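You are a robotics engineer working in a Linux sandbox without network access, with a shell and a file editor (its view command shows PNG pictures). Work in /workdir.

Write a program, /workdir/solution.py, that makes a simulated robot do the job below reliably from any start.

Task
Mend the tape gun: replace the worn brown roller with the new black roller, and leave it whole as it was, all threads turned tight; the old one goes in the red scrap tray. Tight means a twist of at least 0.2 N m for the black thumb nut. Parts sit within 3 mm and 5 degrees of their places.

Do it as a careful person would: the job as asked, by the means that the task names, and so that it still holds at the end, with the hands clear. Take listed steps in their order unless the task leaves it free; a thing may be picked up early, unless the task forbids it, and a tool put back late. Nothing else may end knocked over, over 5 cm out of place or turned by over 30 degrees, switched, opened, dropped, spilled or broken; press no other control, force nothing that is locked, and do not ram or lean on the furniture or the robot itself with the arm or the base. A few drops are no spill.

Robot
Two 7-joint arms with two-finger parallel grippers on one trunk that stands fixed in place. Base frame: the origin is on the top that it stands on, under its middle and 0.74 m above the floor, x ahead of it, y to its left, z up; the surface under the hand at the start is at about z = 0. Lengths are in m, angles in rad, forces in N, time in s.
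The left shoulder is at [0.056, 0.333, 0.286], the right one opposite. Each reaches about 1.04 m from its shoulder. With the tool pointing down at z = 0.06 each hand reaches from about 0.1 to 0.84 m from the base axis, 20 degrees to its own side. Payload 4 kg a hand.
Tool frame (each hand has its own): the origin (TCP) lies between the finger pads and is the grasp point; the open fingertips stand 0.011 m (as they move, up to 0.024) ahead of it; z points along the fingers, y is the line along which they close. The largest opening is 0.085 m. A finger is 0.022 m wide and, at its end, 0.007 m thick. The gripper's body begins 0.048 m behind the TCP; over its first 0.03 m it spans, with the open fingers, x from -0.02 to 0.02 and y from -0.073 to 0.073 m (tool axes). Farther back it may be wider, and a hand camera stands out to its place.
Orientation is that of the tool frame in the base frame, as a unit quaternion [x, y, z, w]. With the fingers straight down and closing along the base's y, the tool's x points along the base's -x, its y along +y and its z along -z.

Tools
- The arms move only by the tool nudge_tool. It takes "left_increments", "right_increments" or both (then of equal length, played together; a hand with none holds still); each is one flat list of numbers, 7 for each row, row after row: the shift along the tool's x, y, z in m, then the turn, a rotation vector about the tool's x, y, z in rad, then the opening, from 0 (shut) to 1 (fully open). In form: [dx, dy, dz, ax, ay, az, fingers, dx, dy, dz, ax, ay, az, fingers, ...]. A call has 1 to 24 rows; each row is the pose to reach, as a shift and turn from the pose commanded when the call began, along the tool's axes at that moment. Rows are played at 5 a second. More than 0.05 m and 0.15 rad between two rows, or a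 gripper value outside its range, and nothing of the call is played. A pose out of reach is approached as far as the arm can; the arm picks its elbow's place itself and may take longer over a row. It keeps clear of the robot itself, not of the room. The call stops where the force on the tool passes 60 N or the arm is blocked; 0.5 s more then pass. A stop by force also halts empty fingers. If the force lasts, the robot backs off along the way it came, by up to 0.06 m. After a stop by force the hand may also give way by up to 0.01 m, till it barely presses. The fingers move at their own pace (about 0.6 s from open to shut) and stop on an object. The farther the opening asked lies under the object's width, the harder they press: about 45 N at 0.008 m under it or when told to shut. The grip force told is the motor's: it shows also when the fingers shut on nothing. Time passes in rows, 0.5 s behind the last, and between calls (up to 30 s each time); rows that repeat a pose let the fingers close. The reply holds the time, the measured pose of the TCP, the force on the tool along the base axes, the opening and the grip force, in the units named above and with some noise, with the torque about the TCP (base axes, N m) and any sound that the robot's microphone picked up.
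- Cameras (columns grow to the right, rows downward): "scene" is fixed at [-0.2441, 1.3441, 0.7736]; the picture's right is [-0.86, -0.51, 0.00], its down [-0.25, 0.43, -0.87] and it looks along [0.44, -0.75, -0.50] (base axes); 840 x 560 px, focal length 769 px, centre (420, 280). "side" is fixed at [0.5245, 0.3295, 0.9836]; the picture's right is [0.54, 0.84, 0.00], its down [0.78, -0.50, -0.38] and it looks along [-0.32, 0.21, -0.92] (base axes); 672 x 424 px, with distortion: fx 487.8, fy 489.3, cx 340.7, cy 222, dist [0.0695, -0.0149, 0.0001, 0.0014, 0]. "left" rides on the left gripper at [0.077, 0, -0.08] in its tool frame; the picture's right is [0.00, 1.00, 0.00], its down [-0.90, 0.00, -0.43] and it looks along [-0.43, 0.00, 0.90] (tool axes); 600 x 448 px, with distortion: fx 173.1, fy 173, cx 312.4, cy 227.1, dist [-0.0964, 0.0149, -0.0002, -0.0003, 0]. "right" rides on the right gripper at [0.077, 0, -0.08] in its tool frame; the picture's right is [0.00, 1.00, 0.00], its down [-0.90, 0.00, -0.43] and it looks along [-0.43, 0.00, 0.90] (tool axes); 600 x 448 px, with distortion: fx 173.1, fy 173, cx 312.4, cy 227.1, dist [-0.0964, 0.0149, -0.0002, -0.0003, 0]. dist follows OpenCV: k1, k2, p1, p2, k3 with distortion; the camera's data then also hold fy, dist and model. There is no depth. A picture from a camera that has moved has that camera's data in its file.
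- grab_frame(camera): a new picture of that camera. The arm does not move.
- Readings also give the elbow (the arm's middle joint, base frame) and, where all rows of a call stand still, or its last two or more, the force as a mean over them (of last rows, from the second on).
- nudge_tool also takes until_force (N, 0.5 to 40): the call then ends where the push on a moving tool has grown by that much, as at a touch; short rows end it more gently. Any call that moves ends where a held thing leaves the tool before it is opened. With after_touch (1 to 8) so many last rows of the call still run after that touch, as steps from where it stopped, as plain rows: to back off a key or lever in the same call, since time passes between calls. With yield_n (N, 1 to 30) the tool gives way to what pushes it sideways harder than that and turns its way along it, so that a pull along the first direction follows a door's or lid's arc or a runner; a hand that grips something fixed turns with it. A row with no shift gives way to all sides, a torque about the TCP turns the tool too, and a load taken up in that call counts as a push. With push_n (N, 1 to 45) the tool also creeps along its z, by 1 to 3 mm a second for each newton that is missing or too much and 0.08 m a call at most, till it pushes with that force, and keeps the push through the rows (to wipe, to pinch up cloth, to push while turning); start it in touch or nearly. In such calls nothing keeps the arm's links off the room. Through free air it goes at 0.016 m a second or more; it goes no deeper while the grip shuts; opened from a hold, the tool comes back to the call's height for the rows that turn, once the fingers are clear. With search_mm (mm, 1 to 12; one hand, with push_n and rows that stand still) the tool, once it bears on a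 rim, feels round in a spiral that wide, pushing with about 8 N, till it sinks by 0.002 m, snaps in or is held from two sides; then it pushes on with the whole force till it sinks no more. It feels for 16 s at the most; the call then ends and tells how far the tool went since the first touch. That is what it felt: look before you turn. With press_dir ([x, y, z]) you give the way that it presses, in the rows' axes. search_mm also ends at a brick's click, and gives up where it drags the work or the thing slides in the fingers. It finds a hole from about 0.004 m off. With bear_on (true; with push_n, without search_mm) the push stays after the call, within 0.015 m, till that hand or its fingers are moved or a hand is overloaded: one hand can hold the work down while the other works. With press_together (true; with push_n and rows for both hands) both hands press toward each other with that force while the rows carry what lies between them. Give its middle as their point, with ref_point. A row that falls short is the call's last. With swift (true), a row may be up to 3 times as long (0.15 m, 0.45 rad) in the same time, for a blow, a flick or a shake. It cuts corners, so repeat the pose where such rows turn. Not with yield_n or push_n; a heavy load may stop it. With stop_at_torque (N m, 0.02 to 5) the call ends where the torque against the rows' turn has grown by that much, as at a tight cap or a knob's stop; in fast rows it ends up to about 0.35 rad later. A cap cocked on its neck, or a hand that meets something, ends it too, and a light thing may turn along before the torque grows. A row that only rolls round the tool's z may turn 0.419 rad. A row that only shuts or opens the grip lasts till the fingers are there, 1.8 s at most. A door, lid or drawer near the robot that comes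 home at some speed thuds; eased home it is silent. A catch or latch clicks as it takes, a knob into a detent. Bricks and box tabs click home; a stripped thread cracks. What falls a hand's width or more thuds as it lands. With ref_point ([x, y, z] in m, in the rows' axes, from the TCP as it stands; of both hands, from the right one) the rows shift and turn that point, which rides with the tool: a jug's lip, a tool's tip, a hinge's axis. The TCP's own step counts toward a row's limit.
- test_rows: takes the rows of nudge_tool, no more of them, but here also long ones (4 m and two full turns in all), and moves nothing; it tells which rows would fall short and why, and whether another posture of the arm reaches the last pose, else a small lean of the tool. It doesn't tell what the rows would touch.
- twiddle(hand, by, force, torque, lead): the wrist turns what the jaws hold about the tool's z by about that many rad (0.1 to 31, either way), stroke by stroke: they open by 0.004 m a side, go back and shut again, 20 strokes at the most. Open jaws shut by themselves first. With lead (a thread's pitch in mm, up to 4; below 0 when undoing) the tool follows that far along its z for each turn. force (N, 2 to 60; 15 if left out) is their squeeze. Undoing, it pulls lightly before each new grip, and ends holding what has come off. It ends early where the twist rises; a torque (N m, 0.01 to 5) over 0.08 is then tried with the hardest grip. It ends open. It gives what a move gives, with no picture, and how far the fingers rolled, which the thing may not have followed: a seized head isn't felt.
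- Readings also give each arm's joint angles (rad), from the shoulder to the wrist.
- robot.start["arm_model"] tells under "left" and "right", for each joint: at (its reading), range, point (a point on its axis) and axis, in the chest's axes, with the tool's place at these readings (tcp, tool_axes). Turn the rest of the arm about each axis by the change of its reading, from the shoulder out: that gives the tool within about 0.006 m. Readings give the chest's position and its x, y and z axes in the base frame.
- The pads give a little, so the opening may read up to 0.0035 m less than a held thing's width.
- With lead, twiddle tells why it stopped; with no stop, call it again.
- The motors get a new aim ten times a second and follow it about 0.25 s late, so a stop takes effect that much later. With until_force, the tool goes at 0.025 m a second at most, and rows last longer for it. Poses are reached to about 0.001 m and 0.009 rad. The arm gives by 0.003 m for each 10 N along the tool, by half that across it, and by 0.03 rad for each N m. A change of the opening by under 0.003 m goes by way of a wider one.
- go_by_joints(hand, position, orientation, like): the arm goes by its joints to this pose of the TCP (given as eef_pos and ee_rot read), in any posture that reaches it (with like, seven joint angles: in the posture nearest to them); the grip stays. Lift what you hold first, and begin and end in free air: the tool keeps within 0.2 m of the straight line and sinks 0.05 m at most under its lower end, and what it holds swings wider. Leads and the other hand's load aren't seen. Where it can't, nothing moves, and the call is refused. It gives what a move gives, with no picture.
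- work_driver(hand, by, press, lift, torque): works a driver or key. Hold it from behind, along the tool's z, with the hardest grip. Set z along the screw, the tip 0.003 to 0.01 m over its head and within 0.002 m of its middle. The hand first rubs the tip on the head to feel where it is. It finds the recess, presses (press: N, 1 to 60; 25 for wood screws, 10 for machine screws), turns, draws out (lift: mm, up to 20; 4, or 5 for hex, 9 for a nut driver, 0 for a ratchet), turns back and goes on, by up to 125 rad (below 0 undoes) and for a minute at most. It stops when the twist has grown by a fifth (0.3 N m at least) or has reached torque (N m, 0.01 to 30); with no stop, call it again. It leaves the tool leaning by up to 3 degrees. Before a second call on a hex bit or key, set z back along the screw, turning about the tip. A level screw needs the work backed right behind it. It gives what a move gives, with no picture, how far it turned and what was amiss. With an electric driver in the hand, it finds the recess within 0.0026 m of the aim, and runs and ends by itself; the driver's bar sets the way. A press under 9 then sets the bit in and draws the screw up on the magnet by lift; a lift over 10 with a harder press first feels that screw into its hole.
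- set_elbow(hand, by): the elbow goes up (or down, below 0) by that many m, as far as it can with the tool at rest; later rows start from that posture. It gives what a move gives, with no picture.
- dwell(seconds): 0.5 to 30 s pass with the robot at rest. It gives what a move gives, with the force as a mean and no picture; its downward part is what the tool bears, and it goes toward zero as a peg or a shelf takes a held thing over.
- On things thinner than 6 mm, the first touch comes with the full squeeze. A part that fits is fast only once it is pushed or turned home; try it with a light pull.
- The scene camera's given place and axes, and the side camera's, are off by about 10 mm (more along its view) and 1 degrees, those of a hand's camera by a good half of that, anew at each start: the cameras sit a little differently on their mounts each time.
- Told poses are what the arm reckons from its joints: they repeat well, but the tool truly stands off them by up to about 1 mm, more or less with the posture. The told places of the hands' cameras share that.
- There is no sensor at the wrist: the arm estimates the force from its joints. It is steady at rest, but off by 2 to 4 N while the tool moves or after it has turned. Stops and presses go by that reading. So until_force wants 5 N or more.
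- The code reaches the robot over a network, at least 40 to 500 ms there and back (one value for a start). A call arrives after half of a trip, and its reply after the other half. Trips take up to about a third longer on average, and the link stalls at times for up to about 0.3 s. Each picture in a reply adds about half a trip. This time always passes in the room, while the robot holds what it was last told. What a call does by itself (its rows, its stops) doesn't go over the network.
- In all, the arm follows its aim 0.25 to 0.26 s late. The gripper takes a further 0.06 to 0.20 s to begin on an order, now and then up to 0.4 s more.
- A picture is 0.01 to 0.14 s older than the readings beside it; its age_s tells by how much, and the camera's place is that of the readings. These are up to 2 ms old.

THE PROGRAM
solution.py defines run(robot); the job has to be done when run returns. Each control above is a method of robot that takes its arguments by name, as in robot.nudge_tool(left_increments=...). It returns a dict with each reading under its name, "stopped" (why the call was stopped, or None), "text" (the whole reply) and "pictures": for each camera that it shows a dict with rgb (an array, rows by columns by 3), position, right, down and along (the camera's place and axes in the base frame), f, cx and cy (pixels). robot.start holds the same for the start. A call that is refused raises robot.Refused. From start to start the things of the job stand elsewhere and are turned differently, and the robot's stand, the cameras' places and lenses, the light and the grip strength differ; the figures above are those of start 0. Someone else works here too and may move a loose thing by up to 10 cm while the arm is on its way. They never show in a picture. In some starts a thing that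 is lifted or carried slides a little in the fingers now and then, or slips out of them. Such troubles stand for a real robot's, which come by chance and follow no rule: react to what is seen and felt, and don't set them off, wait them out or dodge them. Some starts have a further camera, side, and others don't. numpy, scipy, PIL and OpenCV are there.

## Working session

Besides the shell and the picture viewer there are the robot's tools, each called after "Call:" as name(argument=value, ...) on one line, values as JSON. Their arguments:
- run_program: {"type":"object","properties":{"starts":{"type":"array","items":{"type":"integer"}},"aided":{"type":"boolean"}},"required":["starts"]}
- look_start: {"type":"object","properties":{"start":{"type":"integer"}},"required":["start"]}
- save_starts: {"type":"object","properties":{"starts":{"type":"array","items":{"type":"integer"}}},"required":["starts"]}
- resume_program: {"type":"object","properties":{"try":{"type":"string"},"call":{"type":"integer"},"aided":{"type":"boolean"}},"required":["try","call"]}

Start 0 reads:
t: 0.0
left_eef_pos: [0.208, 0.7813, 0.2513]
left_ee_rot: [0.0, 1.0, -0.001, 0.001]
left_contact_force: [0.0, 0.0, 0.0]
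left_wrist_torque: [0.0, 0.0, 0.0]
left_width: 0.0852
left_gripper_force: 0.0
left_joint angles: [-0.988, 0.452, 0.412, 1.485, -0.187, 1.244, -1.717]
left_elbow: [0.1569, 0.4892, 0.663]
right_eef_pos: [0.3717, 0.0609, 0.3462]
right_ee_rot: [0.0, 1.0, 0.001, 0.0]
right_contact_force: [0.0, 0.0, 0.0]
right_wrist_torque: [0.0, 0.0, 0.0]
right_width: 0.0852
right_gripper_force: 0.1
right_joint angles: [0.956, 0.454, 0.106, 1.145, -0.047, 1.545, 2.283]
right_elbow: [0.1709, -0.1821, 0.664]
chest position: [0.0001, -0.0, 0.2859]
chest axes: [[1.0, 0.0, 0.0], [0.0, 1.0, 0.0], [0.0, 0.0, 1.0]]
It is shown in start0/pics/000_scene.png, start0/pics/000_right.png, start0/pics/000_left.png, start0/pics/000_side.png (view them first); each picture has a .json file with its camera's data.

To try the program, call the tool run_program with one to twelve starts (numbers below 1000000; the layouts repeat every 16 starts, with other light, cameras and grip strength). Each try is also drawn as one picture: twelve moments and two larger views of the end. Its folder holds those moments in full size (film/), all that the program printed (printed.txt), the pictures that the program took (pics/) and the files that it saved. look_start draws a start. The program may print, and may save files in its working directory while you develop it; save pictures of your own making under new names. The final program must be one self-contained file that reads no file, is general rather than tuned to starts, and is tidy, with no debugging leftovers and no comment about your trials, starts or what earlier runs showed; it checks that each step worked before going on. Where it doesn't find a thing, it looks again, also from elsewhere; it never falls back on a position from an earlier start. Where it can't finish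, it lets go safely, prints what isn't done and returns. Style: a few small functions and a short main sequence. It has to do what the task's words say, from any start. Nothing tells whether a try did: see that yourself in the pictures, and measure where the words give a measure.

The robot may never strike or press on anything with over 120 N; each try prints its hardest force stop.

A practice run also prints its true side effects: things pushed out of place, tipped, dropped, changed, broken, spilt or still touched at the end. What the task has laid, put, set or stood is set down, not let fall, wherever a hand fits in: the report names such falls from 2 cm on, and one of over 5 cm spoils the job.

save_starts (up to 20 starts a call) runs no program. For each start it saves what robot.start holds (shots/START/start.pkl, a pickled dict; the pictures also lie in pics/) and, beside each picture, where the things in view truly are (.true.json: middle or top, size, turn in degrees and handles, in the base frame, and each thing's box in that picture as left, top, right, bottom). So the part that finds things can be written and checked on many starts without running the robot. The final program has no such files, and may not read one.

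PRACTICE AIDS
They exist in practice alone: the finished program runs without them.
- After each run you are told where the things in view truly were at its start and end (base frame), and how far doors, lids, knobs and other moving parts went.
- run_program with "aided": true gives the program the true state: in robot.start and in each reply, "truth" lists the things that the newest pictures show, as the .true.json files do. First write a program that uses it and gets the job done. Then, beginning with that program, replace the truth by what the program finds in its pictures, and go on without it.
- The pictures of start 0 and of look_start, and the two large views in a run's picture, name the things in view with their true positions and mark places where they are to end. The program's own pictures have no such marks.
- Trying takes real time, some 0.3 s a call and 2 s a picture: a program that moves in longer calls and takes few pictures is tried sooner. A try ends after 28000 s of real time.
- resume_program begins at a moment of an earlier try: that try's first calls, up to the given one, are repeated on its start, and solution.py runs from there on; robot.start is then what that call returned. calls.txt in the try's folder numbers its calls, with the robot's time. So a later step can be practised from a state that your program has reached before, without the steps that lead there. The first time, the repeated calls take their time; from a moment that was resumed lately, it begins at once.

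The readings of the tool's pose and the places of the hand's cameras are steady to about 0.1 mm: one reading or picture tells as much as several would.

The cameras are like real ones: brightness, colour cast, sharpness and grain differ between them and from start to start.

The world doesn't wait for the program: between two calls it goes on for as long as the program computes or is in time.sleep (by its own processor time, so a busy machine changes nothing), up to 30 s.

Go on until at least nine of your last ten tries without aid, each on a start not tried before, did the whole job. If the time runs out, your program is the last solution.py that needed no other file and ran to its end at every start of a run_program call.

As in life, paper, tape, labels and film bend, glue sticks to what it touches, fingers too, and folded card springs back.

```bash
cd /workdir; ls -laR . | head -50; cat start0/pics/*.json; nproc; free -g; python3 -V
```

```text
.:
total 16
drwxr-xr-x  4 agent agent 4096 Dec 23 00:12 .
drwxr-xr-x 22 root  root  4096 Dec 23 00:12 ..
drwxr-xr-x  2 agent agent 4096 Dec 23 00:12 pics
drwxr-xr-x  3 agent agent 4096 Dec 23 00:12 start0

./pics:
total 8
drwxr-xr-x 2 agent agent 4096 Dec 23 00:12 .
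drwxr-xr-x 4 agent agent 4096 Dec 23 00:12 ..

./start0:
total 12
drwxr-xr-x 3 agent agent 4096 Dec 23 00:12 .
drwxr-xr-x 4 agent agent 4096 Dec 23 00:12 ..
drwxr-xr-x 2 agent agent 4096 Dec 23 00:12 pics

./start0/pics:
total 1888
drwxr-xr-x 2 agent agent   4096 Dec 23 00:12 .
drwxr-xr-x 3 agent agent   4096 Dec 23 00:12 ..
-rw-r--r-- 1 agent agent    276 Jan  1  1970 000_left.json
-rw-r--r-- 1 agent agent 370735 Jan  1  1970 000_left.png
-rw-r--r-- 1 agent agent    271 Jan  1  1970 000_right.json
-rw-r--r-- 1 agent agent 395706 Jan  1  1970 000_right.png
-rw-r--r-- 1 agent agent    200 Jan  1  1970 000_scene.json
-rw-r--r-- 1 agent agent 694764 Jan  1  1970 000_scene.png
-rw-r--r-- 1 agent agent    273 Jan  1  1970 000_side.json
-rw-r--r-- 1 agent agent 439422 Jan  1  1970 000_side.png
{"position": [0.1306, 0.7819, 0.3308], "right": [-0.0008, 1.0, -0.001], "down": [0.9019, 0.0012, 0.4319], "along": [0.4319, -0.0004, -0.9019], "f": 173.1, "cx": 312.4, "cy": 227.1, "fy": 173.0, "dist": [-0.0964, 0.0149, -0.0002, -0.0003, 0], "model": "radial", "age_s": 0.109}{"position": [0.2943, 0.061, 0.4259], "right": [-0.0018, 1.0, 0.002], "down": [0.902, 0.0008, 0.4315], "along": [0.4315, 0.0026, -0.902], "f": 173.1, "cx": 312.4, "cy": 227.1, "fy": 173.0, "dist": [-0.0964, 0.0149, -0.0002, -0.0003, 0], "model": "radial", "age_s": 0.121}{"position": [-0.2441, 1.3441, 0.7736], "right": [-0.8586, -0.5127, 0.0], "down": [-0.2547, 0.4266, -0.8679], "along": [0.4449, -0.7451, -0.4968], "f": 769.3, "cx": 420.0, "cy": 280.0, "age_s": 0.117}{"position": [0.5245, 0.3295, 0.9836], "right": [0.5422, 0.8402, 0.0], "down": [0.776, -0.5007, -0.3836], "along": [-0.3223, 0.208, -0.9235], "f": 487.8, "cx": 340.7, "cy": 222.0, "fy": 489.3, "dist": [0.0695, -0.0149, 0.0001, 0.0014, 0], "model": "radial",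 "age_s": 0.104}2
               total        used        free      shared  buff/cache   available
Mem:               3           0           3           0           0           3
Swap:              0           0           0
Python 3.13.15
```

View /workdir/start0/pics/000_scene.png

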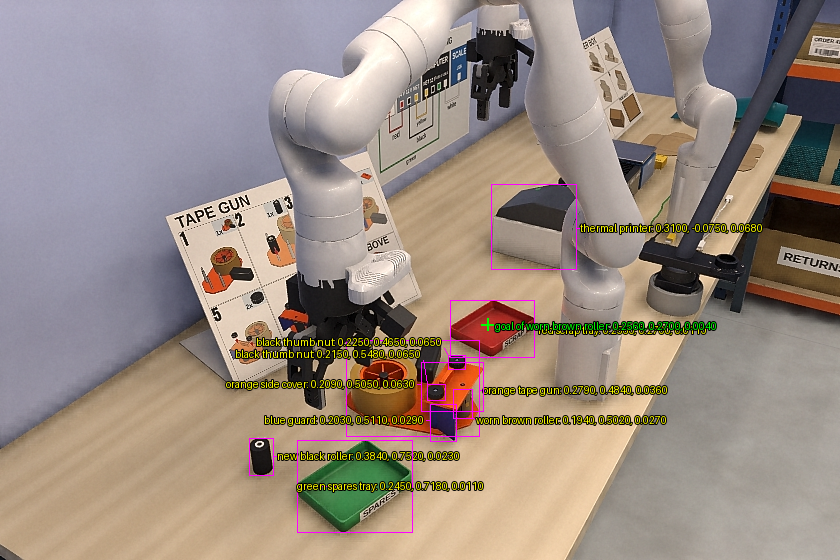

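View /workdir/start0/pics/000_right.png

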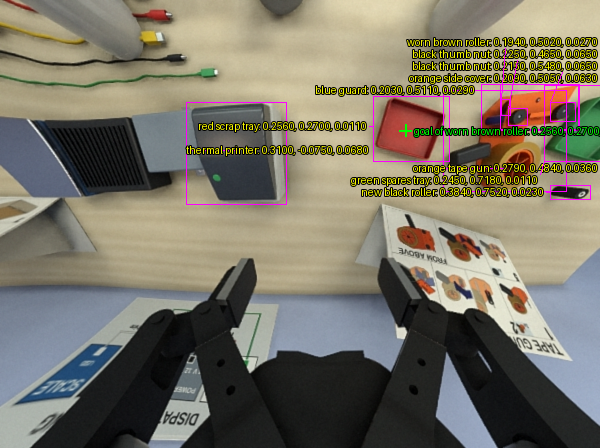

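View /workdir/start0/pics/000_left.png

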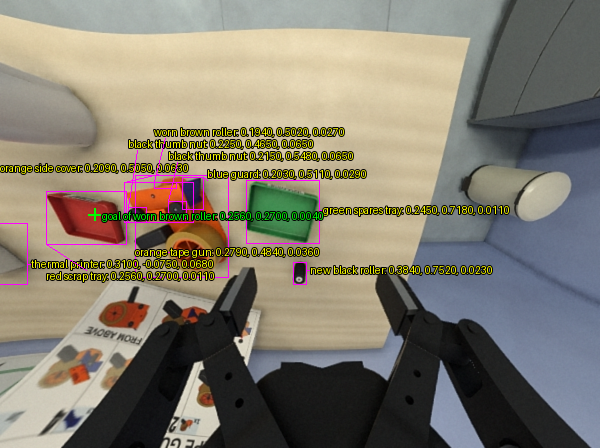

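View /workdir/start0/pics/000_side.png

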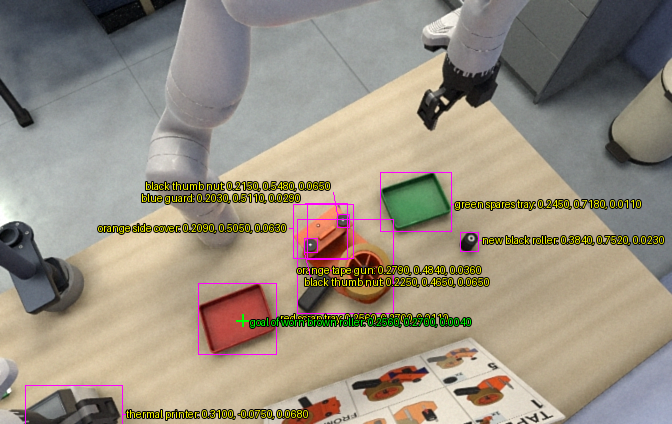

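Call:
save_starts(starts=[0,1,2,3,4,5,6,7,8,9,10,11,12,13,14,15])

```text
shots/0: start.pkl, pics/000_scene.true.json, pics/000_right.true.json, pics/000_left.true.json, pics/000_side.true.json
shots/1: start.pkl, pics/000_scene.true.json, pics/000_right.true.json, pics/000_left.true.json, pics/000_side.true.json
shots/2: start.pkl, pics/000_scene.true.json, pics/000_right.true.json, pics/000_left.true.json, pics/000_side.true.json
shots/3: start.pkl, pics/000_scene.true.json, pics/000_right.true.json, pics/000_left.true.json, pics/000_side.true.json
shots/4: start.pkl, pics/000_scene.true.json, pics/000_right.true.json, pics/000_left.true.json, pics/000_side.true.json
shots/5: start.pkl, pics/000_scene.true.json, pics/000_right.true.json, pics/000_left.true.json, pics/000_side.true.json
shots/6: start.pkl, pics/000_scene.true.json, pics/000_right.true.json, pics/000_left.true.json, pics/000_side.true.json
shots/7: start.pkl, pics/000_scene.true.json, pics/000_right.true.json, pics/000_left.true.json, pics/000_side.true.json
shots/8: start.pkl, pics/000_scene.true.json, pics/000_right.true.json, pics/000_left.true.json, pics/000_side.true.json
shots/9: start.pkl, pics/000_scene.true.json, pics/000_right.true.json, pics/000_left.true.json, pics/000_side.true.json
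shots/10: start.pkl, pics/000_scene.true.json, pics/000_right.true.json, pics/000_left.true.json, pics/000_side.true.json
shots/11: start.pkl, pics/000_scene.true.json, pics/000_right.true.json, pics/000_left.true.json, pics/000_side.true.json
shots/12: start.pkl, pics/000_scene.true.json, pics/000_right.true.json, pics/000_left.true.json, pics/000_side.true.json
shots/13: start.pkl, pics/000_scene.true.json, pics/000_right.true.json, pics/000_left.true.json, pics/000_side.true.json
shots/14: start.pkl, pics/000_scene.true.json, pics/000_right.true.json, pics/000_left.true.json, pics/000_side.true.json
shots/15: start.pkl, pics/000_scene.true.json, pics/000_right.true.json, pics/000_left.true.json, pics/000_side.true.json
```

```bash
cd /workdir; ls shots/0 shots/0/pics; cat shots/0/pics/000_scene.true.json; echo; python3 -c "
import pickle
s=pickle.load(open('shots/0/start.pkl','rb'))
for k,v in s.items():
    if k=='pictures':
        for c,p in v.items(): print(c,{a:(b.shape if a=='rgb' else b) for a,b in p.items()})
    else: print(k,repr(v))
"; pip list 2>/dev/null
```

```text
shots/0:
pics
start.pkl

shots/0/pics:
000_left.json
000_left.png
000_left.true.json
000_right.json
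000_right.png
000_right.true.json
000_scene.json
000_scene.png
000_scene.true.json
000_side.json
000_side.png
000_side.true.json
{"time_s": 0.0, "things": [{"name": "orange tape gun", "centre": [0.279, 0.484, 0.036], "size": [0.208, 0.205, 0.071], "yaw": 6.0, "tilt": 0, "foot_top_z": [0.0, 0.071], "box": [346, 340, 479, 436]}, {"name": "new black roller", "centre": [0.384, 0.752, 0.023], "size": [0.028, 0.028, 0.046], "yaw": -38.0, "tilt": 0, "foot_top_z": [0.0, 0.046], "box": [249, 438, 273, 475]}, {"name": "blue guard", "centre": [0.203, 0.511, 0.029], "size": [0.05, 0.115, 0.051], "yaw": 6.0, "tilt": 0, "foot_top_z": [0.004, 0.055], "box": [430, 404, 456, 441]}, {"name": "orange side cover", "centre": [0.209, 0.505, 0.063], "size": [0.058, 0.112, 0.016], "yaw": 6.0, "tilt": 0, "foot_top_z": [0.055, 0.071], "box": [421, 362, 483, 411]}, {"name": "black thumb nut", "centre": [0.215, 0.548, 0.065], "size": [0.026, 0.026, 0.013], "yaw": 6.0, "tilt": 0, "foot_top_z": [0.059, 0.072], "box": [427, 384, 445, 400]}, {"name": "black thumb nut", "centre": [0.225, 0.465, 0.065], "size": [0.026, 0.026, 0.013], "yaw": 6.0, "tilt": 0, "foot_top_z": [0.059, 0.072], "box": [448, 355, 465, 369]}, {"name": "worn brown roller", "centre": [0.194, 0.502, 0.027], "size": [0.028, 0.028, 0.046], "yaw": 6.0, "tilt": 0, "foot_top_z": [0.004, 0.05], "box": [453, 389, 472, 418]}, {"name": "red scrap tray", "top": [0.256, 0.27, 0.004], "size": [0.12, 0.09], "yaw": -102.0}, {"name": "green spares tray", "centre": [0.245, 0.718, 0.011], "size": [0.13, 0.1, 0.022], "yaw": -104.0, "tilt": 0, "foot_top_z": [0.0, 0.022], "box": [297, 440, 412, 532]}, {"name": "thermal printer", "centre": [0.31, -0.075, 0.068], "size": [0.125, 0.18, 0.136], "yaw": -90.0, "tilt": 0, "foot_top_z": [0.0, 0.136], "box": [491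, 184, 576, 269]}, {"name": "red scrap tray", "centre": [0.256, 0.27, 0.011], "size": [0.13, 0.1, 0.022], "yaw": -102.0, "tilt": 0, "foot_top_z": [0.0, 0.022], "box": [450, 300, 534, 357]}]}
stopped None
text 't: 0.0\nleft_eef_pos: [0.208, 0.7813, 0.2513]\nleft_ee_rot: [0.0, 1.0, -0.001, 0.001]\nleft_contact_force: [0.0, 0.0, 0.0]\nleft_wrist_torque: [0.0, 0.0, 0.0]\nleft_width: 0.0852\nleft_gripper_force: 0.0\nleft_joint angles: [-0.988, 0.452, 0.412, 1.485, -0.187, 1.244, -1.717]\nleft_elbow: [0.1569, 0.4892, 0.663]\nright_eef_pos: [0.3717, 0.0609, 0.3462]\nright_ee_rot: [0.0, 1.0, 0.001, 0.0]\nright_contact_force: [0.0, 0.0, 0.0]\nright_wrist_torque: [0.0, 0.0, 0.0]\nright_width: 0.0852\nright_gripper_force: 0.1\nright_joint angles: [0.956, 0.454, 0.106, 1.145, -0.047, 1.545, 2.283]\nright_elbow: [0.1709, -0.1821, 0.664]\nchest position: [0.0001, -0.0, 0.2859]\nchest axes: [[1.0, 0.0, 0.0], [0.0, 1.0, 0.0], [0.0, 0.0, 1.0]]'
t 0.0
left_eef_pos [0.208, 0.7813, 0.2513]
left_ee_rot [0.0, 1.0, -0.001, 0.001]
left_contact_force [0.0, 0.0, 0.0]
left_wrist_torque [0.0, 0.0, 0.0]
left_width 0.0852
left_gripper_force 0.0
left_joint angles [-0.988, 0.452, 0.412, 1.485, -0.187, 1.244, -1.717]
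left_elbow [0.1569, 0.4892, 0.663]
right_eef_pos [0.3717, 0.0609, 0.3462]
right_ee_rot [0.0, 1.0, 0.001, 0.0]
right_contact_force [0.0, 0.0, 0.0]
right_wrist_torque [0.0, 0.0, 0.0]
right_width 0.0852
right_gripper_force 0.1
right_joint angles [0.956, 0.454, 0.106, 1.145, -0.047, 1.545, 2.283]
right_elbow [0.1709, -0.1821, 0.664]
chest position [0.0001, -0.0, 0.2859]
chest axes [[1.0, 0.0, 0.0], [0.0, 1.0, 0.0], [0.0, 0.0, 1.0]]
scene {'position': array([-0.2441,  1.3441,  0.7736]), 'right': array([-0.8586, -0.5127,  0.    ]), 'down': array([-0.2547,  0.4266, -0.8679]), 'along': array([ 0.4449, -0.7451, -0.4968]), 'f': 769.3, 'cx': 420.0, 'cy': 280.0, 'age_s': 0.117, 'rgb': (560, 840, 3)}
right {'position': array([0.2943, 0.061 , 0.4259]), 'right': array([-0.0018,  1.    ,  0.002 ]), 'down': array([9.020e-01, 8.000e-04, 4.315e-01]), 'along': array([ 0.4315,  0.0026, -0.902 ]), 'f': 173.1, 'cx': 312.4, 'cy': 227.1, 'fy': 173.0, 'dist': array([-0.0964,  0.0149, -0.0002, -0.0003,  0.    ]), 'model': 'radial', 'age_s': 0.121, 'rgb': (448, 600, 3)}
left {'position': array([0.1306, 0.7819, 0.3308]), 'right': array([-8.e-04,  1.e+00, -1.e-03]), 'down': array([0.9019, 0.0012, 0.4319]), 'along': array([ 4.319e-01, -4.000e-04, -9.019e-01]), 'f': 173.1, 'cx': 312.4, 'cy': 227.1, 'fy': 173.0, 'dist': array([-0.0964,  0.0149, -0.0002, -0.0003,  0.    ]), 'model': 'radial', 'age_s': 0.109, 'rgb': (448, 600, 3)}
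side {'position': array([0.5245, 0.3295, 0.9836]), 'right': array([0.5422, 0.8402, 0.    ]), 'down': array([ 0.776 , -0.5007, -0.3836]), 'along': array([-0.3223,  0.208 , -0.9235]), 'f': 487.8, 'cx': 340.7, 'cy': 222.0, 'fy': 489.3, 'dist': array([ 0.0695, -0.0149,  0.0001,  0.0014,  0.    ]), 'model': 'radial', 'age_s': 0.104, 'rgb': (424, 672, 3)}
arm_model {'left': {'at': [-0.98838, 0.45221, 0.41242, 1.48545, -0.18762, 1.24442, -1.71705], 'range': [[-3.05433, 3.05433], [-2.19911, 2.19911], [-3.05433, 3.05433], [0.03491, 2.53073], [-3.05433, 3.05433], [-2.04204, 2.04204], [-3.05433, 3.05433]], 'point': [[0.06, 0.33, -0.1283], [0.0555, 0.333, 0.0], [0.1008, 0.4132, 0.1893], [0.1575, 0.4887, 0.3774], [0.1925, 0.6826, 0.3091], [0.2073, 0.7818, 0.275], [0.2077, 0.7815, 0.1075]], 'axis': [[0.0, 0.0, -1.0], [-0.8351, 0.55, 0.0], [0.2404, 0.3649, 0.8995], [-0.9634, 0.2028, 0.1752], [0.1386, 0.9365, -0.3223], [-0.9893, 0.1459, -0.0014], [0.0012, -0.0019, -1.0]], 'slides': [False, False, False, False, False, False, False], 'tcp': [0.2079, 0.7812, -0.0345], 'tool_axes': [[-1.0, 0.0001, -0.0012], [0.0002, 1.0, -0.0019], [0.0012, -0.0019, -1.0]]}, 'right': {'at': [0.95644, 0.45361, 0.10734, 1.14441, -0.0473, 1.54462, 2.28359], 'range': [[-3.05433, 3.05433], [-2.19911, 2.19911], [-3.05433, 3.05433], [0.03491, 2.53073], [-3.05433, 3.05433], [-2.04204, 2.04204], [-3.05433, 3.05433]], 'point': [[0.06, -0.33, -0.1283], [0.0644, -0.3331, 0.0], [0.1227, -0.2614, 0.1891], [0.1711, -0.182, 0.3779], [0.3024, -0.0201, 0.3724], [0.3715, 0.0602, 0.3698], [0.3714, 0.0605, 0.2023]], 'axis': [[0.0, 0.0, 1.0], [-0.8171, 0.5765, 0.0], [-0.2526, -0.3581, -0.8989], [-0.7569, 0.6518, -0.0469], [-0.6532, -0.7568, 0.025], [-0.757, 0.6534, 0.0003], [-0.0006, -0.0011, 1.0]], 'slides': [False, False, False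, False, False, False, False], 'tcp': [0.3715, 0.0607, 0.0603], 'tool_axes': [[-1.0, -0.0007, -0.0006], [-0.0007, 1.0, 0.0011], [0.0006, 0.0011, -1.0]]}}
```

```bash
cd /workdir; python3 -c "
import pickle,json,glob
for i in range(16):
    s=pickle.load(open(f'shots/{i}/start.pkl','rb'))
    print('==',i,s['left_eef_pos'],s['left_ee_rot'],s['right_eef_pos'],s['chest position'],list(s['pictures']), [ (round(p['f']),p['rgb'].shape[:2]) for p in s['pictures'].values()], s['pictures']['scene']['position'], s['arm_model']['left']['point'][0])
    seen={}
    for f in glob.glob(f'shots/{i}/pics/*.true.json'):
        for t in json.load(open(f))['things']:
            if 'centre' in t: seen[(t['name'],tuple(t['centre']))]=t
    for k in sorted(seen): t=seen[k]; print('   ',t['name'],t['centre'],t['size'],t['yaw'],t['foot_top_z'])
"; python3 -c "
import cv2,scipy,numpy,PIL;print(cv2.__version__,scipy.__version__,numpy.__version__)
import matplotlib"; python3 -c "import sklearn"; python3 -c "import torch"; which gcc
```

```text
== 0 [0.208, 0.7813, 0.2513] [0.0, 1.0, -0.001, 0.001] [0.3717, 0.0609, 0.3462] [0.0001, -0.0, 0.2859] ['scene', 'right', 'left', 'side'] [(769, (560, 840)), (173, (448, 600)), (173, (448, 600)), (488, (424, 672))] [-0.2441  1.3441  0.7736] [0.06, 0.33, -0.1283]
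    black thumb nut [0.215, 0.548, 0.065] [0.026, 0.026, 0.013] 6.0 [0.059, 0.072]
    black thumb nut [0.225, 0.465, 0.065] [0.026, 0.026, 0.013] 6.0 [0.059, 0.072]
    blue guard [0.203, 0.511, 0.029] [0.05, 0.115, 0.051] 6.0 [0.004, 0.055]
    green spares tray [0.245, 0.718, 0.011] [0.13, 0.1, 0.022] -104.0 [0.0, 0.022]
    new black roller [0.384, 0.752, 0.023] [0.028, 0.028, 0.046] -38.0 [0.0, 0.046]
    orange side cover [0.209, 0.505, 0.063] [0.058, 0.112, 0.016] 6.0 [0.055, 0.071]
    orange tape gun [0.279, 0.484, 0.036] [0.208, 0.205, 0.071] 6.0 [0.0, 0.071]
    red scrap tray [0.256, 0.27, 0.011] [0.13, 0.1, 0.022] -102.0 [0.0, 0.022]
    thermal printer [0.31, -0.075, 0.068] [0.125, 0.18, 0.136] -90.0 [0.0, 0.136]
    worn brown roller [0.194, 0.502, 0.027] [0.028, 0.028, 0.046] 6.0 [0.004, 0.05]
== 1 [0.4248, 0.6213, 0.2666] [0.0, 1.0, 0.0, 0.0] [0.3725, 0.0514, 0.2912] [0.0001, -0.0, 0.2855] ['scene', 'right', 'left', 'side'] [(700, (560, 840)), (173, (448, 600)), (173, (448, 600)), (503, (424, 672))] [-0.0898 -0.3114  0.6365] [0.06, 0.33, -0.1283]
    black thumb nut [0.279, 0.257, 0.065] [0.026, 0.026, 0.013] 0.0 [0.059, 0.072]
    black thumb nut [0.279, 0.341, 0.065] [0.026, 0.026, 0.013] 0.0 [0.059, 0.072]
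    blue guard [0.263, 0.305, 0.029] [0.05, 0.115, 0.051] 0.0 [0.004, 0.055]
    green spares tray [0.242, 0.485, 0.011] [0.13, 0.1, 0.022] -72.0 [0.0, 0.022]
    new black roller [0.278, 0.474, 0.027] [0.028, 0.028, 0.046] -134.0 [0.004, 0.05]
    orange side cover [0.268, 0.299, 0.063] [0.058, 0.112, 0.016] 0.0 [0.055, 0.071]
    orange tape gun [0.335, 0.27, 0.036] [0.208, 0.205, 0.071] 0.0 [0.0, 0.071]
    red scrap tray [0.211, 0.065, 0.011] [0.13, 0.1, 0.022] -113.0 [0.0, 0.022]
    tape gun leaflet [0.561, 0.247, 0.133] [0.42, 0.193, 0.265] -88.0 [0.0, 0.265]
    thermal printer [0.31, -0.275, 0.068] [0.125, 0.18, 0.136] -90.0 [0.0, 0.136]
    worn brown roller [0.253, 0.297, 0.027] [0.028, 0.028, 0.046] 0.0 [0.004, 0.05]
== 2 [0.4676, 0.5119, 0.3512] [0.001, 1.0, 0.0, 0.0] [0.3762, -0.0024, 0.3154] [-0.0001, 0.0001, 0.2858] ['scene', 'right', 'left', 'side'] [(769, (560, 840)), (173, (448, 600)), (173, (448, 600)), (570, (424, 672))] [0.212  1.1334 1.0002] [0.06, 0.33, -0.1283]
    black thumb nut [0.133, 0.069, 0.065] [0.026, 0.026, 0.013] -5.0 [0.059, 0.072]
    black thumb nut [0.14, 0.153, 0.065] [0.026, 0.026, 0.013] -5.0 [0.059, 0.072]
    blue guard [0.121, 0.119, 0.029] [0.05, 0.115, 0.051] -5.0 [0.004, 0.055]
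    green spares tray [0.264, 0.33, 0.011] [0.13, 0.1, 0.022] -92.0 [0.0, 0.022]
    new black roller [0.144, 0.261, 0.023] [0.028, 0.028, 0.046] 107.0 [0.0, 0.046]
    orange side cover [0.125, 0.112, 0.063] [0.058, 0.112, 0.016] -5.0 [0.055, 0.071]
    orange tape gun [0.19, 0.078, 0.036] [0.208, 0.205, 0.071] -5.0 [0.0, 0.071]
    red scrap tray [0.288, -0.172, 0.011] [0.13, 0.1, 0.022] -88.0 [0.0, 0.022]
    tape gun leaflet [0.557, 0.091, 0.133] [0.42, 0.193, 0.265] -84.0 [0.0, 0.265]
    worn brown roller [0.11, 0.111, 0.027] [0.028, 0.028, 0.046] -5.0 [0.004, 0.05]
== 3 [0.4121, 0.6298, 0.2867] [0.001, 1.0, 0.001, 0.001] [0.3757, 0.0153, 0.3009] [0.0002, -0.0001, 0.2857] ['scene', 'right', 'left', 'side'] [(769, (560, 840)), (173, (448, 600)), (173, (448, 600)), (582, (424, 672))] [-0.4211 -0.8127  1.1748] [0.06, 0.33, -0.1283]
    black thumb nut [0.226, 0.219, 0.065] [0.026, 0.026, 0.013] -5.0 [0.059, 0.072]
    black thumb nut [0.233, 0.303, 0.065] [0.026, 0.026, 0.013] -5.0 [0.059, 0.072]
    blue guard [0.214, 0.269, 0.029] [0.05, 0.115, 0.051] -5.0 [0.004, 0.055]
    green spares tray [0.176, 0.444, 0.011] [0.13, 0.1, 0.022] -102.0 [0.0, 0.022]
    new black roller [0.275, 0.444, 0.023] [0.028, 0.028, 0.046] -133.0 [0.0, 0.046]
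    orange side cover [0.219, 0.262, 0.063] [0.058, 0.112, 0.016] -5.0 [0.055, 0.071]
    orange tape gun [0.283, 0.228, 0.036] [0.208, 0.205, 0.071] -5.0 [0.0, 0.071]
    red scrap tray [0.195, 0.022, 0.011] [0.13, 0.1, 0.022] -86.0 [0.0, 0.022]
    tape gun leaflet [0.523, 0.245, 0.133] [0.42, 0.193, 0.265] -90.0 [0.0, 0.265]
    thermal printer [0.26, -0.325, 0.068] [0.125, 0.18, 0.136] -90.0 [0.0, 0.136]
    worn brown roller [0.204, 0.261, 0.027] [0.028, 0.028, 0.046] -5.0 [0.004, 0.05]
== 4 [0.4584, -0.0315, 0.3607] [0.0, 1.0, 0.001, 0.0] [0.4307, -0.4567, 0.3435] [0.0001, -0.0, 0.2858] ['scene', 'right', 'left', 'side'] [(769, (560, 840)), (173, (448, 600)), (173, (448, 600)), (549, (424, 672))] [-0.3458  0.506   0.8781] [0.06, 0.33, -0.1283]
    black thumb nut [0.257, -0.118, 0.065] [0.026, 0.026, 0.013] -10.0 [0.059, 0.072]
    black thumb nut [0.272, -0.035, 0.065] [0.026, 0.026, 0.013] -10.0 [0.059, 0.072]
    blue guard [0.25, -0.067, 0.029] [0.05, 0.115, 0.051] -10.0 [0.004, 0.055]
    new black roller [0.115, -0.055, 0.023] [0.028, 0.028, 0.046] 86.0 [0.0, 0.046]
    orange side cover [0.254, -0.075, 0.063] [0.058, 0.112, 0.016] -10.0 [0.055, 0.071]
    orange tape gun [0.315, -0.115, 0.036] [0.208, 0.205, 0.071] -10.0 [0.0, 0.071]
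    red scrap tray [0.218, -0.354, 0.011] [0.13, 0.1, 0.022] -63.0 [0.0, 0.022]
    tape gun leaflet [0.563, -0.115, 0.133] [0.42, 0.193, 0.265] -86.0 [0.0, 0.265]
    thermal printer [0.31, -0.675, 0.068] [0.125, 0.18, 0.136] -90.0 [0.0, 0.136]
    worn brown roller [0.239, -0.074, 0.027] [0.028, 0.028, 0.046] -10.0 [0.004, 0.05]
== 5 [0.3886, 0.5893, 0.3038] [0.0, 1.0, 0.0, 0.0] [0.3767, 0.0125, 0.2924] [0.0002, -0.0, 0.2857] ['scene', 'right', 'left', 'side'] [(769, (560, 840)), (173, (448, 600)), (173, (448, 600)), (582, (424, 672))] [-0.3601 -0.5208  0.9383] [0.06, 0.33, -0.1283]
    black thumb nut [0.177, 0.312, 0.065] [0.026, 0.026, 0.013] 0.0 [0.059, 0.072]
    black thumb nut [0.178, 0.228, 0.065] [0.026, 0.026, 0.013] 0.0 [0.059, 0.072]
    blue guard [0.161, 0.276, 0.029] [0.05, 0.115, 0.051] 0.0 [0.004, 0.055]
    green spares tray [0.177, 0.462, 0.011] [0.13, 0.1, 0.022] -64.0 [0.0, 0.022]
    new black roller [0.343, 0.392, 0.023] [0.028, 0.028, 0.046] -18.0 [0.0, 0.046]
    orange side cover [0.166, 0.27, 0.063] [0.058, 0.112, 0.016] 0.0 [0.055, 0.071]
    orange tape gun [0.234, 0.241, 0.036] [0.208, 0.205, 0.071] 0.0 [0.0, 0.071]
    red scrap tray [0.179, 0.004, 0.011] [0.13, 0.1, 0.022] -129.0 [0.0, 0.022]
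    tape gun leaflet [0.493, 0.316, 0.133] [0.42, 0.193, 0.265] -93.0 [0.0, 0.265]
    thermal printer [0.26, -0.325, 0.068] [0.125, 0.18, 0.136] -90.0 [0.0, 0.136]
    worn brown roller [0.151, 0.268, 0.027] [0.028, 0.028, 0.046] 0.0 [0.004, 0.05]
== 6 [0.3888, 0.5461, 0.3566] [0.0, 1.0, 0.0, 0.0] [0.3757, 0.0207, 0.3431] [-0.0001, -0.0, 0.286] ['scene', 'right', 'left', 'side'] [(582, (560, 840)), (173, (448, 600)), (173, (448, 600)), (497, (424, 672))] [-0.1734 -0.0591  0.7715] [0.06, 0.33, -0.1283]
    black thumb nut [0.305, 0.192, 0.065] [0.026, 0.026, 0.013] -37.0 [0.059, 0.072]
    black thumb nut [0.356, 0.259, 0.065] [0.026, 0.026, 0.013] -37.0 [0.059, 0.072]
    blue guard [0.322, 0.24, 0.029] [0.05, 0.115, 0.051] -37.0 [0.004, 0.055]
    green spares tray [0.508, 0.379, 0.011] [0.13, 0.1, 0.022] -145.0 [0.0, 0.022]
    new black roller [0.473, 0.466, 0.023] [0.028, 0.028, 0.046] -71.0 [0.0, 0.046]
    orange side cover [0.322, 0.232, 0.063] [0.058, 0.112, 0.016] -37.0 [0.055, 0.071]
    orange tape gun [0.357, 0.168, 0.036] [0.208, 0.205, 0.071] -37.0 [0.0, 0.071]
    red scrap tray [0.109, 0.095, 0.011] [0.13, 0.1, 0.022] -159.0 [0.0, 0.022]
    tape gun leaflet [0.534, -0.021, 0.133] [0.42, 0.193, 0.265] -134.0 [0.0, 0.265]
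    worn brown roller [0.309, 0.239, 0.027] [0.028, 0.028, 0.046] -37.0 [0.004, 0.05]
== 7 [0.4357, 0.4508, 0.3563] [0.0, 1.0, 0.0, 0.0] [0.4532, 0.0786, 0.3152] [-0.0001, 0.0001, 0.2857] ['scene', 'right', 'left', 'side'] [(647, (560, 840)), (173, (448, 600)), (173, (448, 600)), (462, (424, 672))] [-0.1659 -0.3545  0.6828] [0.06, 0.33, -0.1283]
    black thumb nut [0.177, 0.163, 0.065] [0.026, 0.026, 0.013] -5.0 [0.059, 0.072]
    black thumb nut [0.184, 0.247, 0.065] [0.026, 0.026, 0.013] -5.0 [0.059, 0.072]
    blue guard [0.165, 0.213, 0.029] [0.05, 0.115, 0.051] -5.0 [0.004, 0.055]
    green spares tray [0.256, 0.394, 0.011] [0.13, 0.1, 0.022] -96.0 [0.0, 0.022]
    new black roller [0.386, 0.324, 0.023] [0.028, 0.028, 0.046] 98.0 [0.0, 0.046]
    orange side cover [0.17, 0.206, 0.063] [0.058, 0.112, 0.016] -5.0 [0.055, 0.071]
    orange tape gun [0.234, 0.171, 0.036] [0.208, 0.205, 0.071] -5.0 [0.0, 0.071]
    red scrap tray [0.219, -0.036, 0.011] [0.13, 0.1, 0.022] -94.0 [0.0, 0.022]
    tape gun leaflet [0.604, 0.228, 0.133] [0.42, 0.193, 0.265] -86.0 [0.0, 0.265]
    worn brown roller [0.155, 0.205, 0.027] [0.028, 0.028, 0.046] -5.0 [0.004, 0.05]
== 8 [0.4689, 0.5649, 0.3012] [0.0, 1.0, 0.0, 0.0] [0.3705, 0.0624, 0.3188] [0.0001, -0.0001, 0.2858] ['scene', 'right', 'left', 'side'] [(697, (560, 840)), (173, (448, 600)), (173, (448, 600)), (582, (424, 672))] [ 0.0056 -0.3693  0.6741] [0.06, 0.33, -0.1283]
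    black thumb nut [0.19, 0.346, 0.065] [0.026, 0.026, 0.013] 1.0 [0.059, 0.072]
    black thumb nut [0.191, 0.262, 0.065] [0.026, 0.026, 0.013] 1.0 [0.059, 0.072]
    blue guard [0.174, 0.31, 0.029] [0.05, 0.115, 0.051] 1.0 [0.004, 0.055]
    green spares tray [0.25, 0.492, 0.011] [0.13, 0.1, 0.022] -105.0 [0.0, 0.022]
    new black roller [0.268, 0.464, 0.027] [0.028, 0.028, 0.046] 70.0 [0.004, 0.05]
    orange side cover [0.179, 0.303, 0.063] [0.058, 0.112, 0.016] 1.0 [0.055, 0.071]
    orange tape gun [0.247, 0.275, 0.036] [0.208, 0.205, 0.071] 1.0 [0.0, 0.071]
    red scrap tray [0.214, 0.063, 0.011] [0.13, 0.1, 0.022] -105.0 [0.0, 0.022]
    tape gun leaflet [0.575, 0.356, 0.133] [0.42, 0.193, 0.265] -86.0 [0.0, 0.265]
    thermal printer [0.31, -0.275, 0.068] [0.125, 0.18, 0.136] -90.0 [0.0, 0.136]
    worn brown roller [0.164, 0.301, 0.027] [0.028, 0.028, 0.046] 1.0 [0.004, 0.05]
== 9 [0.5018, 0.3764, 0.3259] [0.0, 1.0, 0.0, 0.001] [0.4525, -0.0807, 0.2758] [0.0001, 0.0, 0.2857] ['scene', 'right', 'left', 'side'] [(769, (560, 840)), (173, (448, 600)), (173, (448, 600)), (480, (424, 672))] [-0.3708 -0.6158  1.0296] [0.06, 0.33, -0.1283]
    black thumb nut [0.156, 0.072, 0.065] [0.026, 0.026, 0.013] -9.0 [0.059, 0.072]
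    black thumb nut [0.17, 0.155, 0.065] [0.026, 0.026, 0.013] -9.0 [0.059, 0.072]
    blue guard [0.148, 0.123, 0.029] [0.05, 0.115, 0.051] -9.0 [0.004, 0.055]
    green spares tray [0.309, 0.297, 0.011] [0.13, 0.1, 0.022] -89.0 [0.0, 0.022]
    new black roller [0.188, 0.264, 0.023] [0.028, 0.028, 0.046] 147.0 [0.0, 0.046]
    orange side cover [0.152, 0.115, 0.063] [0.058, 0.112, 0.016] -9.0 [0.055, 0.071]
    orange tape gun [0.214, 0.076, 0.036] [0.208, 0.205, 0.071] -9.0 [0.0, 0.071]
    red scrap tray [0.292, -0.167, 0.011] [0.13, 0.1, 0.022] -83.0 [0.0, 0.022]
    tape gun leaflet [0.486, 0.092, 0.133] [0.42, 0.193, 0.265] -86.0 [0.0, 0.265]
    worn brown roller [0.137, 0.116, 0.027] [0.028, 0.028, 0.046] -9.0 [0.004, 0.05]
== 10 [0.3904, 0.5469, 0.2946] [0.0, 1.0, 0.0, 0.0] [0.376, 0.0133, 0.3161] [0.0001, -0.0001, 0.2859] ['scene', 'right', 'left', 'side'] [(769, (560, 840)), (173, (448, 600)), (173, (448, 600)), (507, (424, 672))] [-0.2019  1.145   0.9094] [0.06, 0.33, -0.1283]
    black thumb nut [0.229, 0.54, 0.065] [0.026, 0.026, 0.013] 1.0 [0.059, 0.072]
    black thumb nut [0.231, 0.456, 0.065] [0.026, 0.026, 0.013] 1.0 [0.059, 0.072]
    blue guard [0.214, 0.504, 0.029] [0.05, 0.115, 0.051] 1.0 [0.004, 0.055]
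    green plug [0.14, -0.161, 0.005] [0.014, 0.01, 0.044] 0.0 [0.0, 0.01]
    green spares tray [0.235, 0.699, 0.011] [0.13, 0.1, 0.022] -65.0 [0.0, 0.022]
    new black roller [0.406, 0.624, 0.023] [0.028, 0.028, 0.046] 14.0 [0.0, 0.046]
    orange side cover [0.219, 0.497, 0.063] [0.058, 0.112, 0.016] 1.0 [0.055, 0.071]
    orange tape gun [0.287, 0.47, 0.036] [0.208, 0.205, 0.071] 1.0 [0.0, 0.071]
    red scrap tray [0.298, 0.248, 0.011] [0.13, 0.1, 0.022] -66.0 [0.0, 0.022]
    tape gun leaflet [0.56, 0.41, 0.133] [0.42, 0.193, 0.265] -89.0 [0.0, 0.265]
    thermal printer [0.31, -0.075, 0.068] [0.125, 0.18, 0.136] -90.0 [0.0, 0.136]
    worn brown roller [0.204, 0.495, 0.027] [0.028, 0.028, 0.046] 1.0 [0.004, 0.05]
== 11 [0.4728, 0.412, 0.3298] [0.0, 1.0, 0.0, 0.001] [0.4559, -0.0596, 0.2652] [-0.0, 0.0002, 0.2857] ['scene', 'right', 'left', 'side'] [(599, (560, 840)), (173, (448, 600)), (173, (448, 600)), (407, (424, 672))] [-0.0121 -0.4032  0.8297] [0.06, 0.33, -0.1283]
    black thumb nut [0.212, 0.081, 0.065] [0.026, 0.026, 0.013] -1.0 [0.059, 0.072]
    black thumb nut [0.213, 0.165, 0.065] [0.026, 0.026, 0.013] -1.0 [0.059, 0.072]
    blue guard [0.197, 0.129, 0.029] [0.05, 0.115, 0.051] -1.0 [0.004, 0.055]
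    green spares tray [0.307, 0.296, 0.011] [0.13, 0.1, 0.022] -98.0 [0.0, 0.022]
    new black roller [0.189, 0.244, 0.023] [0.028, 0.028, 0.046] -141.0 [0.0, 0.046]
    orange side cover [0.202, 0.123, 0.063] [0.058, 0.112, 0.016] -1.0 [0.055, 0.071]
    orange tape gun [0.269, 0.093, 0.036] [0.208, 0.205, 0.071] -1.0 [0.0, 0.071]
    red scrap tray [0.288, -0.147, 0.011] [0.13, 0.1, 0.022] -58.0 [0.0, 0.022]
    tape gun leaflet [0.591, 0.179, 0.133] [0.42, 0.193, 0.265] -79.0 [0.0, 0.265]
    worn brown roller [0.187, 0.121, 0.027] [0.028, 0.028, 0.046] -1.0 [0.004, 0.05]
== 12 [0.409, 0.5865, 0.3012] [0.0, 1.0, 0.0, 0.0] [0.3756, 0.014, 0.286] [0.0, -0.0001, 0.2857] ['scene', 'right', 'left', 'side'] [(764, (560, 840)), (173, (448, 600)), (173, (448, 600)), (412, (424, 672))] [0.7021 0.6625 0.7578] [0.06, 0.33, -0.1283]
    black thumb nut [0.268, 0.247, 0.065] [0.026, 0.026, 0.013] -52.0 [0.059, 0.072]
    black thumb nut [0.334, 0.298, 0.065] [0.026, 0.026, 0.013] -52.0 [0.059, 0.072]
    blue guard [0.296, 0.289, 0.029] [0.05, 0.115, 0.051] -52.0 [0.004, 0.055]
    green spares tray [0.478, 0.371, 0.011] [0.13, 0.1, 0.022] -151.0 [0.0, 0.022]
    new black roller [0.334, 0.397, 0.023] [0.028, 0.028, 0.046] 65.0 [0.0, 0.046]
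    orange side cover [0.294, 0.281, 0.063] [0.058, 0.112, 0.016] -52.0 [0.055, 0.071]
    orange tape gun [0.312, 0.211, 0.036] [0.208, 0.205, 0.071] -52.0 [0.0, 0.071]
    red scrap tray [0.138, 0.087, 0.011] [0.13, 0.1, 0.022] -111.0 [0.0, 0.022]
    tape gun leaflet [0.566, 0.051, 0.133] [0.42, 0.193, 0.265] -153.0 [0.0, 0.265]
    worn brown roller [0.283, 0.292, 0.027] [0.028, 0.028, 0.046] -52.0 [0.004, 0.05]
== 13 [0.4405, 0.4049, 0.2615] [0.0, 1.0, 0.0, 0.001] [0.4501, -0.0959, 0.3071] [0.0001, -0.0001, 0.2858] ['scene', 'right', 'left', 'side'] [(664, (560, 840)), (173, (448, 600)), (173, (448, 600)), (582, (424, 672))] [ 0.0237 -0.3637  0.8401] [0.06, 0.33, -0.1283]
    black thumb nut [0.228, 0.064, 0.065] [0.026, 0.026, 0.013] -4.0 [0.059, 0.072]
    black thumb nut [0.234, 0.148, 0.065] [0.026, 0.026, 0.013] -4.0 [0.059, 0.072]
    blue guard [0.216, 0.114, 0.029] [0.05, 0.115, 0.051] -4.0 [0.004, 0.055]
    green spares tray [0.249, 0.274, 0.011] [0.13, 0.1, 0.022] -87.0 [0.0, 0.022]
    new black roller [0.323, 0.405, 0.023] [0.028, 0.028, 0.046] -39.0 [0.0, 0.046]
    orange side cover [0.22, 0.107, 0.063] [0.058, 0.112, 0.016] -4.0 [0.055, 0.071]
    orange tape gun [0.285, 0.073, 0.036] [0.208, 0.205, 0.071] -4.0 [0.0, 0.071]
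    red scrap tray [0.291, -0.146, 0.011] [0.13, 0.1, 0.022] -109.0 [0.0, 0.022]
    tape gun leaflet [0.563, 0.02, 0.133] [0.42, 0.193, 0.265] -88.0 [0.0, 0.265]
    worn brown roller [0.205, 0.106, 0.027] [0.028, 0.028, 0.046] -4.0 [0.004, 0.05]
== 14 [0.3686, 0.5076, 0.3428] [0.0, 1.0, 0.0, 0.001] [0.376, 0.0164, 0.2512] [0.0001, -0.0001, 0.2857] ['scene', 'right', 'left', 'side'] [(693, (560, 840)), (173, (448, 600)), (173, (448, 600)), (509, (424, 672))] [-0.2534 -0.1978  0.8068] [0.06, 0.33, -0.1283]
    black thumb nut [0.164, 0.122, 0.065] [0.026, 0.026, 0.013] 0.0 [0.059, 0.072]
    black thumb nut [0.164, 0.206, 0.065] [0.026, 0.026, 0.013] 0.0 [0.059, 0.072]
    blue guard [0.148, 0.171, 0.029] [0.05, 0.115, 0.051] 0.0 [0.004, 0.055]
    green spares tray [0.257, 0.366, 0.011] [0.13, 0.1, 0.022] -96.0 [0.0, 0.022]
    new black roller [0.157, 0.449, 0.023] [0.028, 0.028, 0.046] -56.0 [0.0, 0.046]
    orange side cover [0.153, 0.164, 0.063] [0.058, 0.112, 0.016] 0.0 [0.055, 0.071]
    orange tape gun [0.22, 0.135, 0.036] [0.208, 0.205, 0.071] 0.0 [0.0, 0.071]
    red scrap tray [0.241, -0.076, 0.011] [0.13, 0.1, 0.022] -100.0 [0.0, 0.022]
    tape gun leaflet [0.506, 0.127, 0.133] [0.42, 0.193, 0.265] -102.0 [0.0, 0.265]
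    worn brown roller [0.138, 0.162, 0.027] [0.028, 0.028, 0.046] 0.0 [0.004, 0.05]
== 15 [0.4179, 0.5111, 0.3036] [0.002, 1.0, 0.0, 0.0] [0.3743, 0.0408, 0.3443] [0.0002, -0.0001, 0.2857] ['scene', 'right', 'left', 'side'] [(769, (560, 840)), (173, (448, 600)), (173, (448, 600)), (418, (424, 672))] [-0.3678 -0.4554  0.9534] [0.06, 0.33, -0.1283]
    black thumb nut [0.25, 0.255, 0.065] [0.026, 0.026, 0.013] 4.0 [0.059, 0.072]
    black thumb nut [0.256, 0.171, 0.065] [0.026, 0.026, 0.013] 4.0 [0.059, 0.072]
    blue guard [0.236, 0.218, 0.029] [0.05, 0.115, 0.051] 4.0 [0.004, 0.055]
    green spares tray [0.233, 0.396, 0.011] [0.13, 0.1, 0.022] -98.0 [0.0, 0.022]
    new black roller [0.405, 0.431, 0.023] [0.028, 0.028, 0.046] 70.0 [0.0, 0.046]
    orange side cover [0.242, 0.212, 0.063] [0.058, 0.112, 0.016] 4.0 [0.055, 0.071]
    orange tape gun [0.311, 0.188, 0.036] [0.208, 0.205, 0.071] 4.0 [0.0, 0.071]
    red scrap tray [0.232, -0.037, 0.011] [0.13, 0.1, 0.022] -108.0 [0.0, 0.022]
    tape gun leaflet [0.555, 0.146, 0.133] [0.42, 0.193, 0.265] -93.0 [0.0, 0.265]
    worn brown roller [0.227, 0.209, 0.027] [0.028, 0.028, 0.046] 4.0 [0.004, 0.05]
4.12.0 1.16.1 2.3.5Traceback (most recent call last):
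  File "<string>", line 3, in <module>
    import matplotlib
ModuleNotFoundError: No module named 'matplotlib'
Traceback (most recent call last):
  File "<string>", line 1, in <module>
    import sklearn
ModuleNotFoundError: No module named 'sklearn'
Traceback (most recent call last):
  File "<string>", line 1, in <module>
    import torch
ModuleNotFoundError: No module named 'torch'
which: no gcc in (/usr/local/sbin:/usr/local/bin:/usr/sbin:/usr/bin:/sbin:/bin)
```

```bash
cd /workdir; mkdir -p v; python3 -c "
from PIL import Image
for cam,(w,h) in (('scene',(480,320)),('left',(480,358))):
    M=Image.new('RGB',(w*4,h*4))
    for i in range(16):
        M.paste(Image.open(f'shots/{i}/pics/000_{cam}.png').resize((w,h),Image.LANCZOS),((i%4)*w,(i//4)*h))
    M.save(f'v/all_{cam}.png')
"
```

```text
(no output)
```

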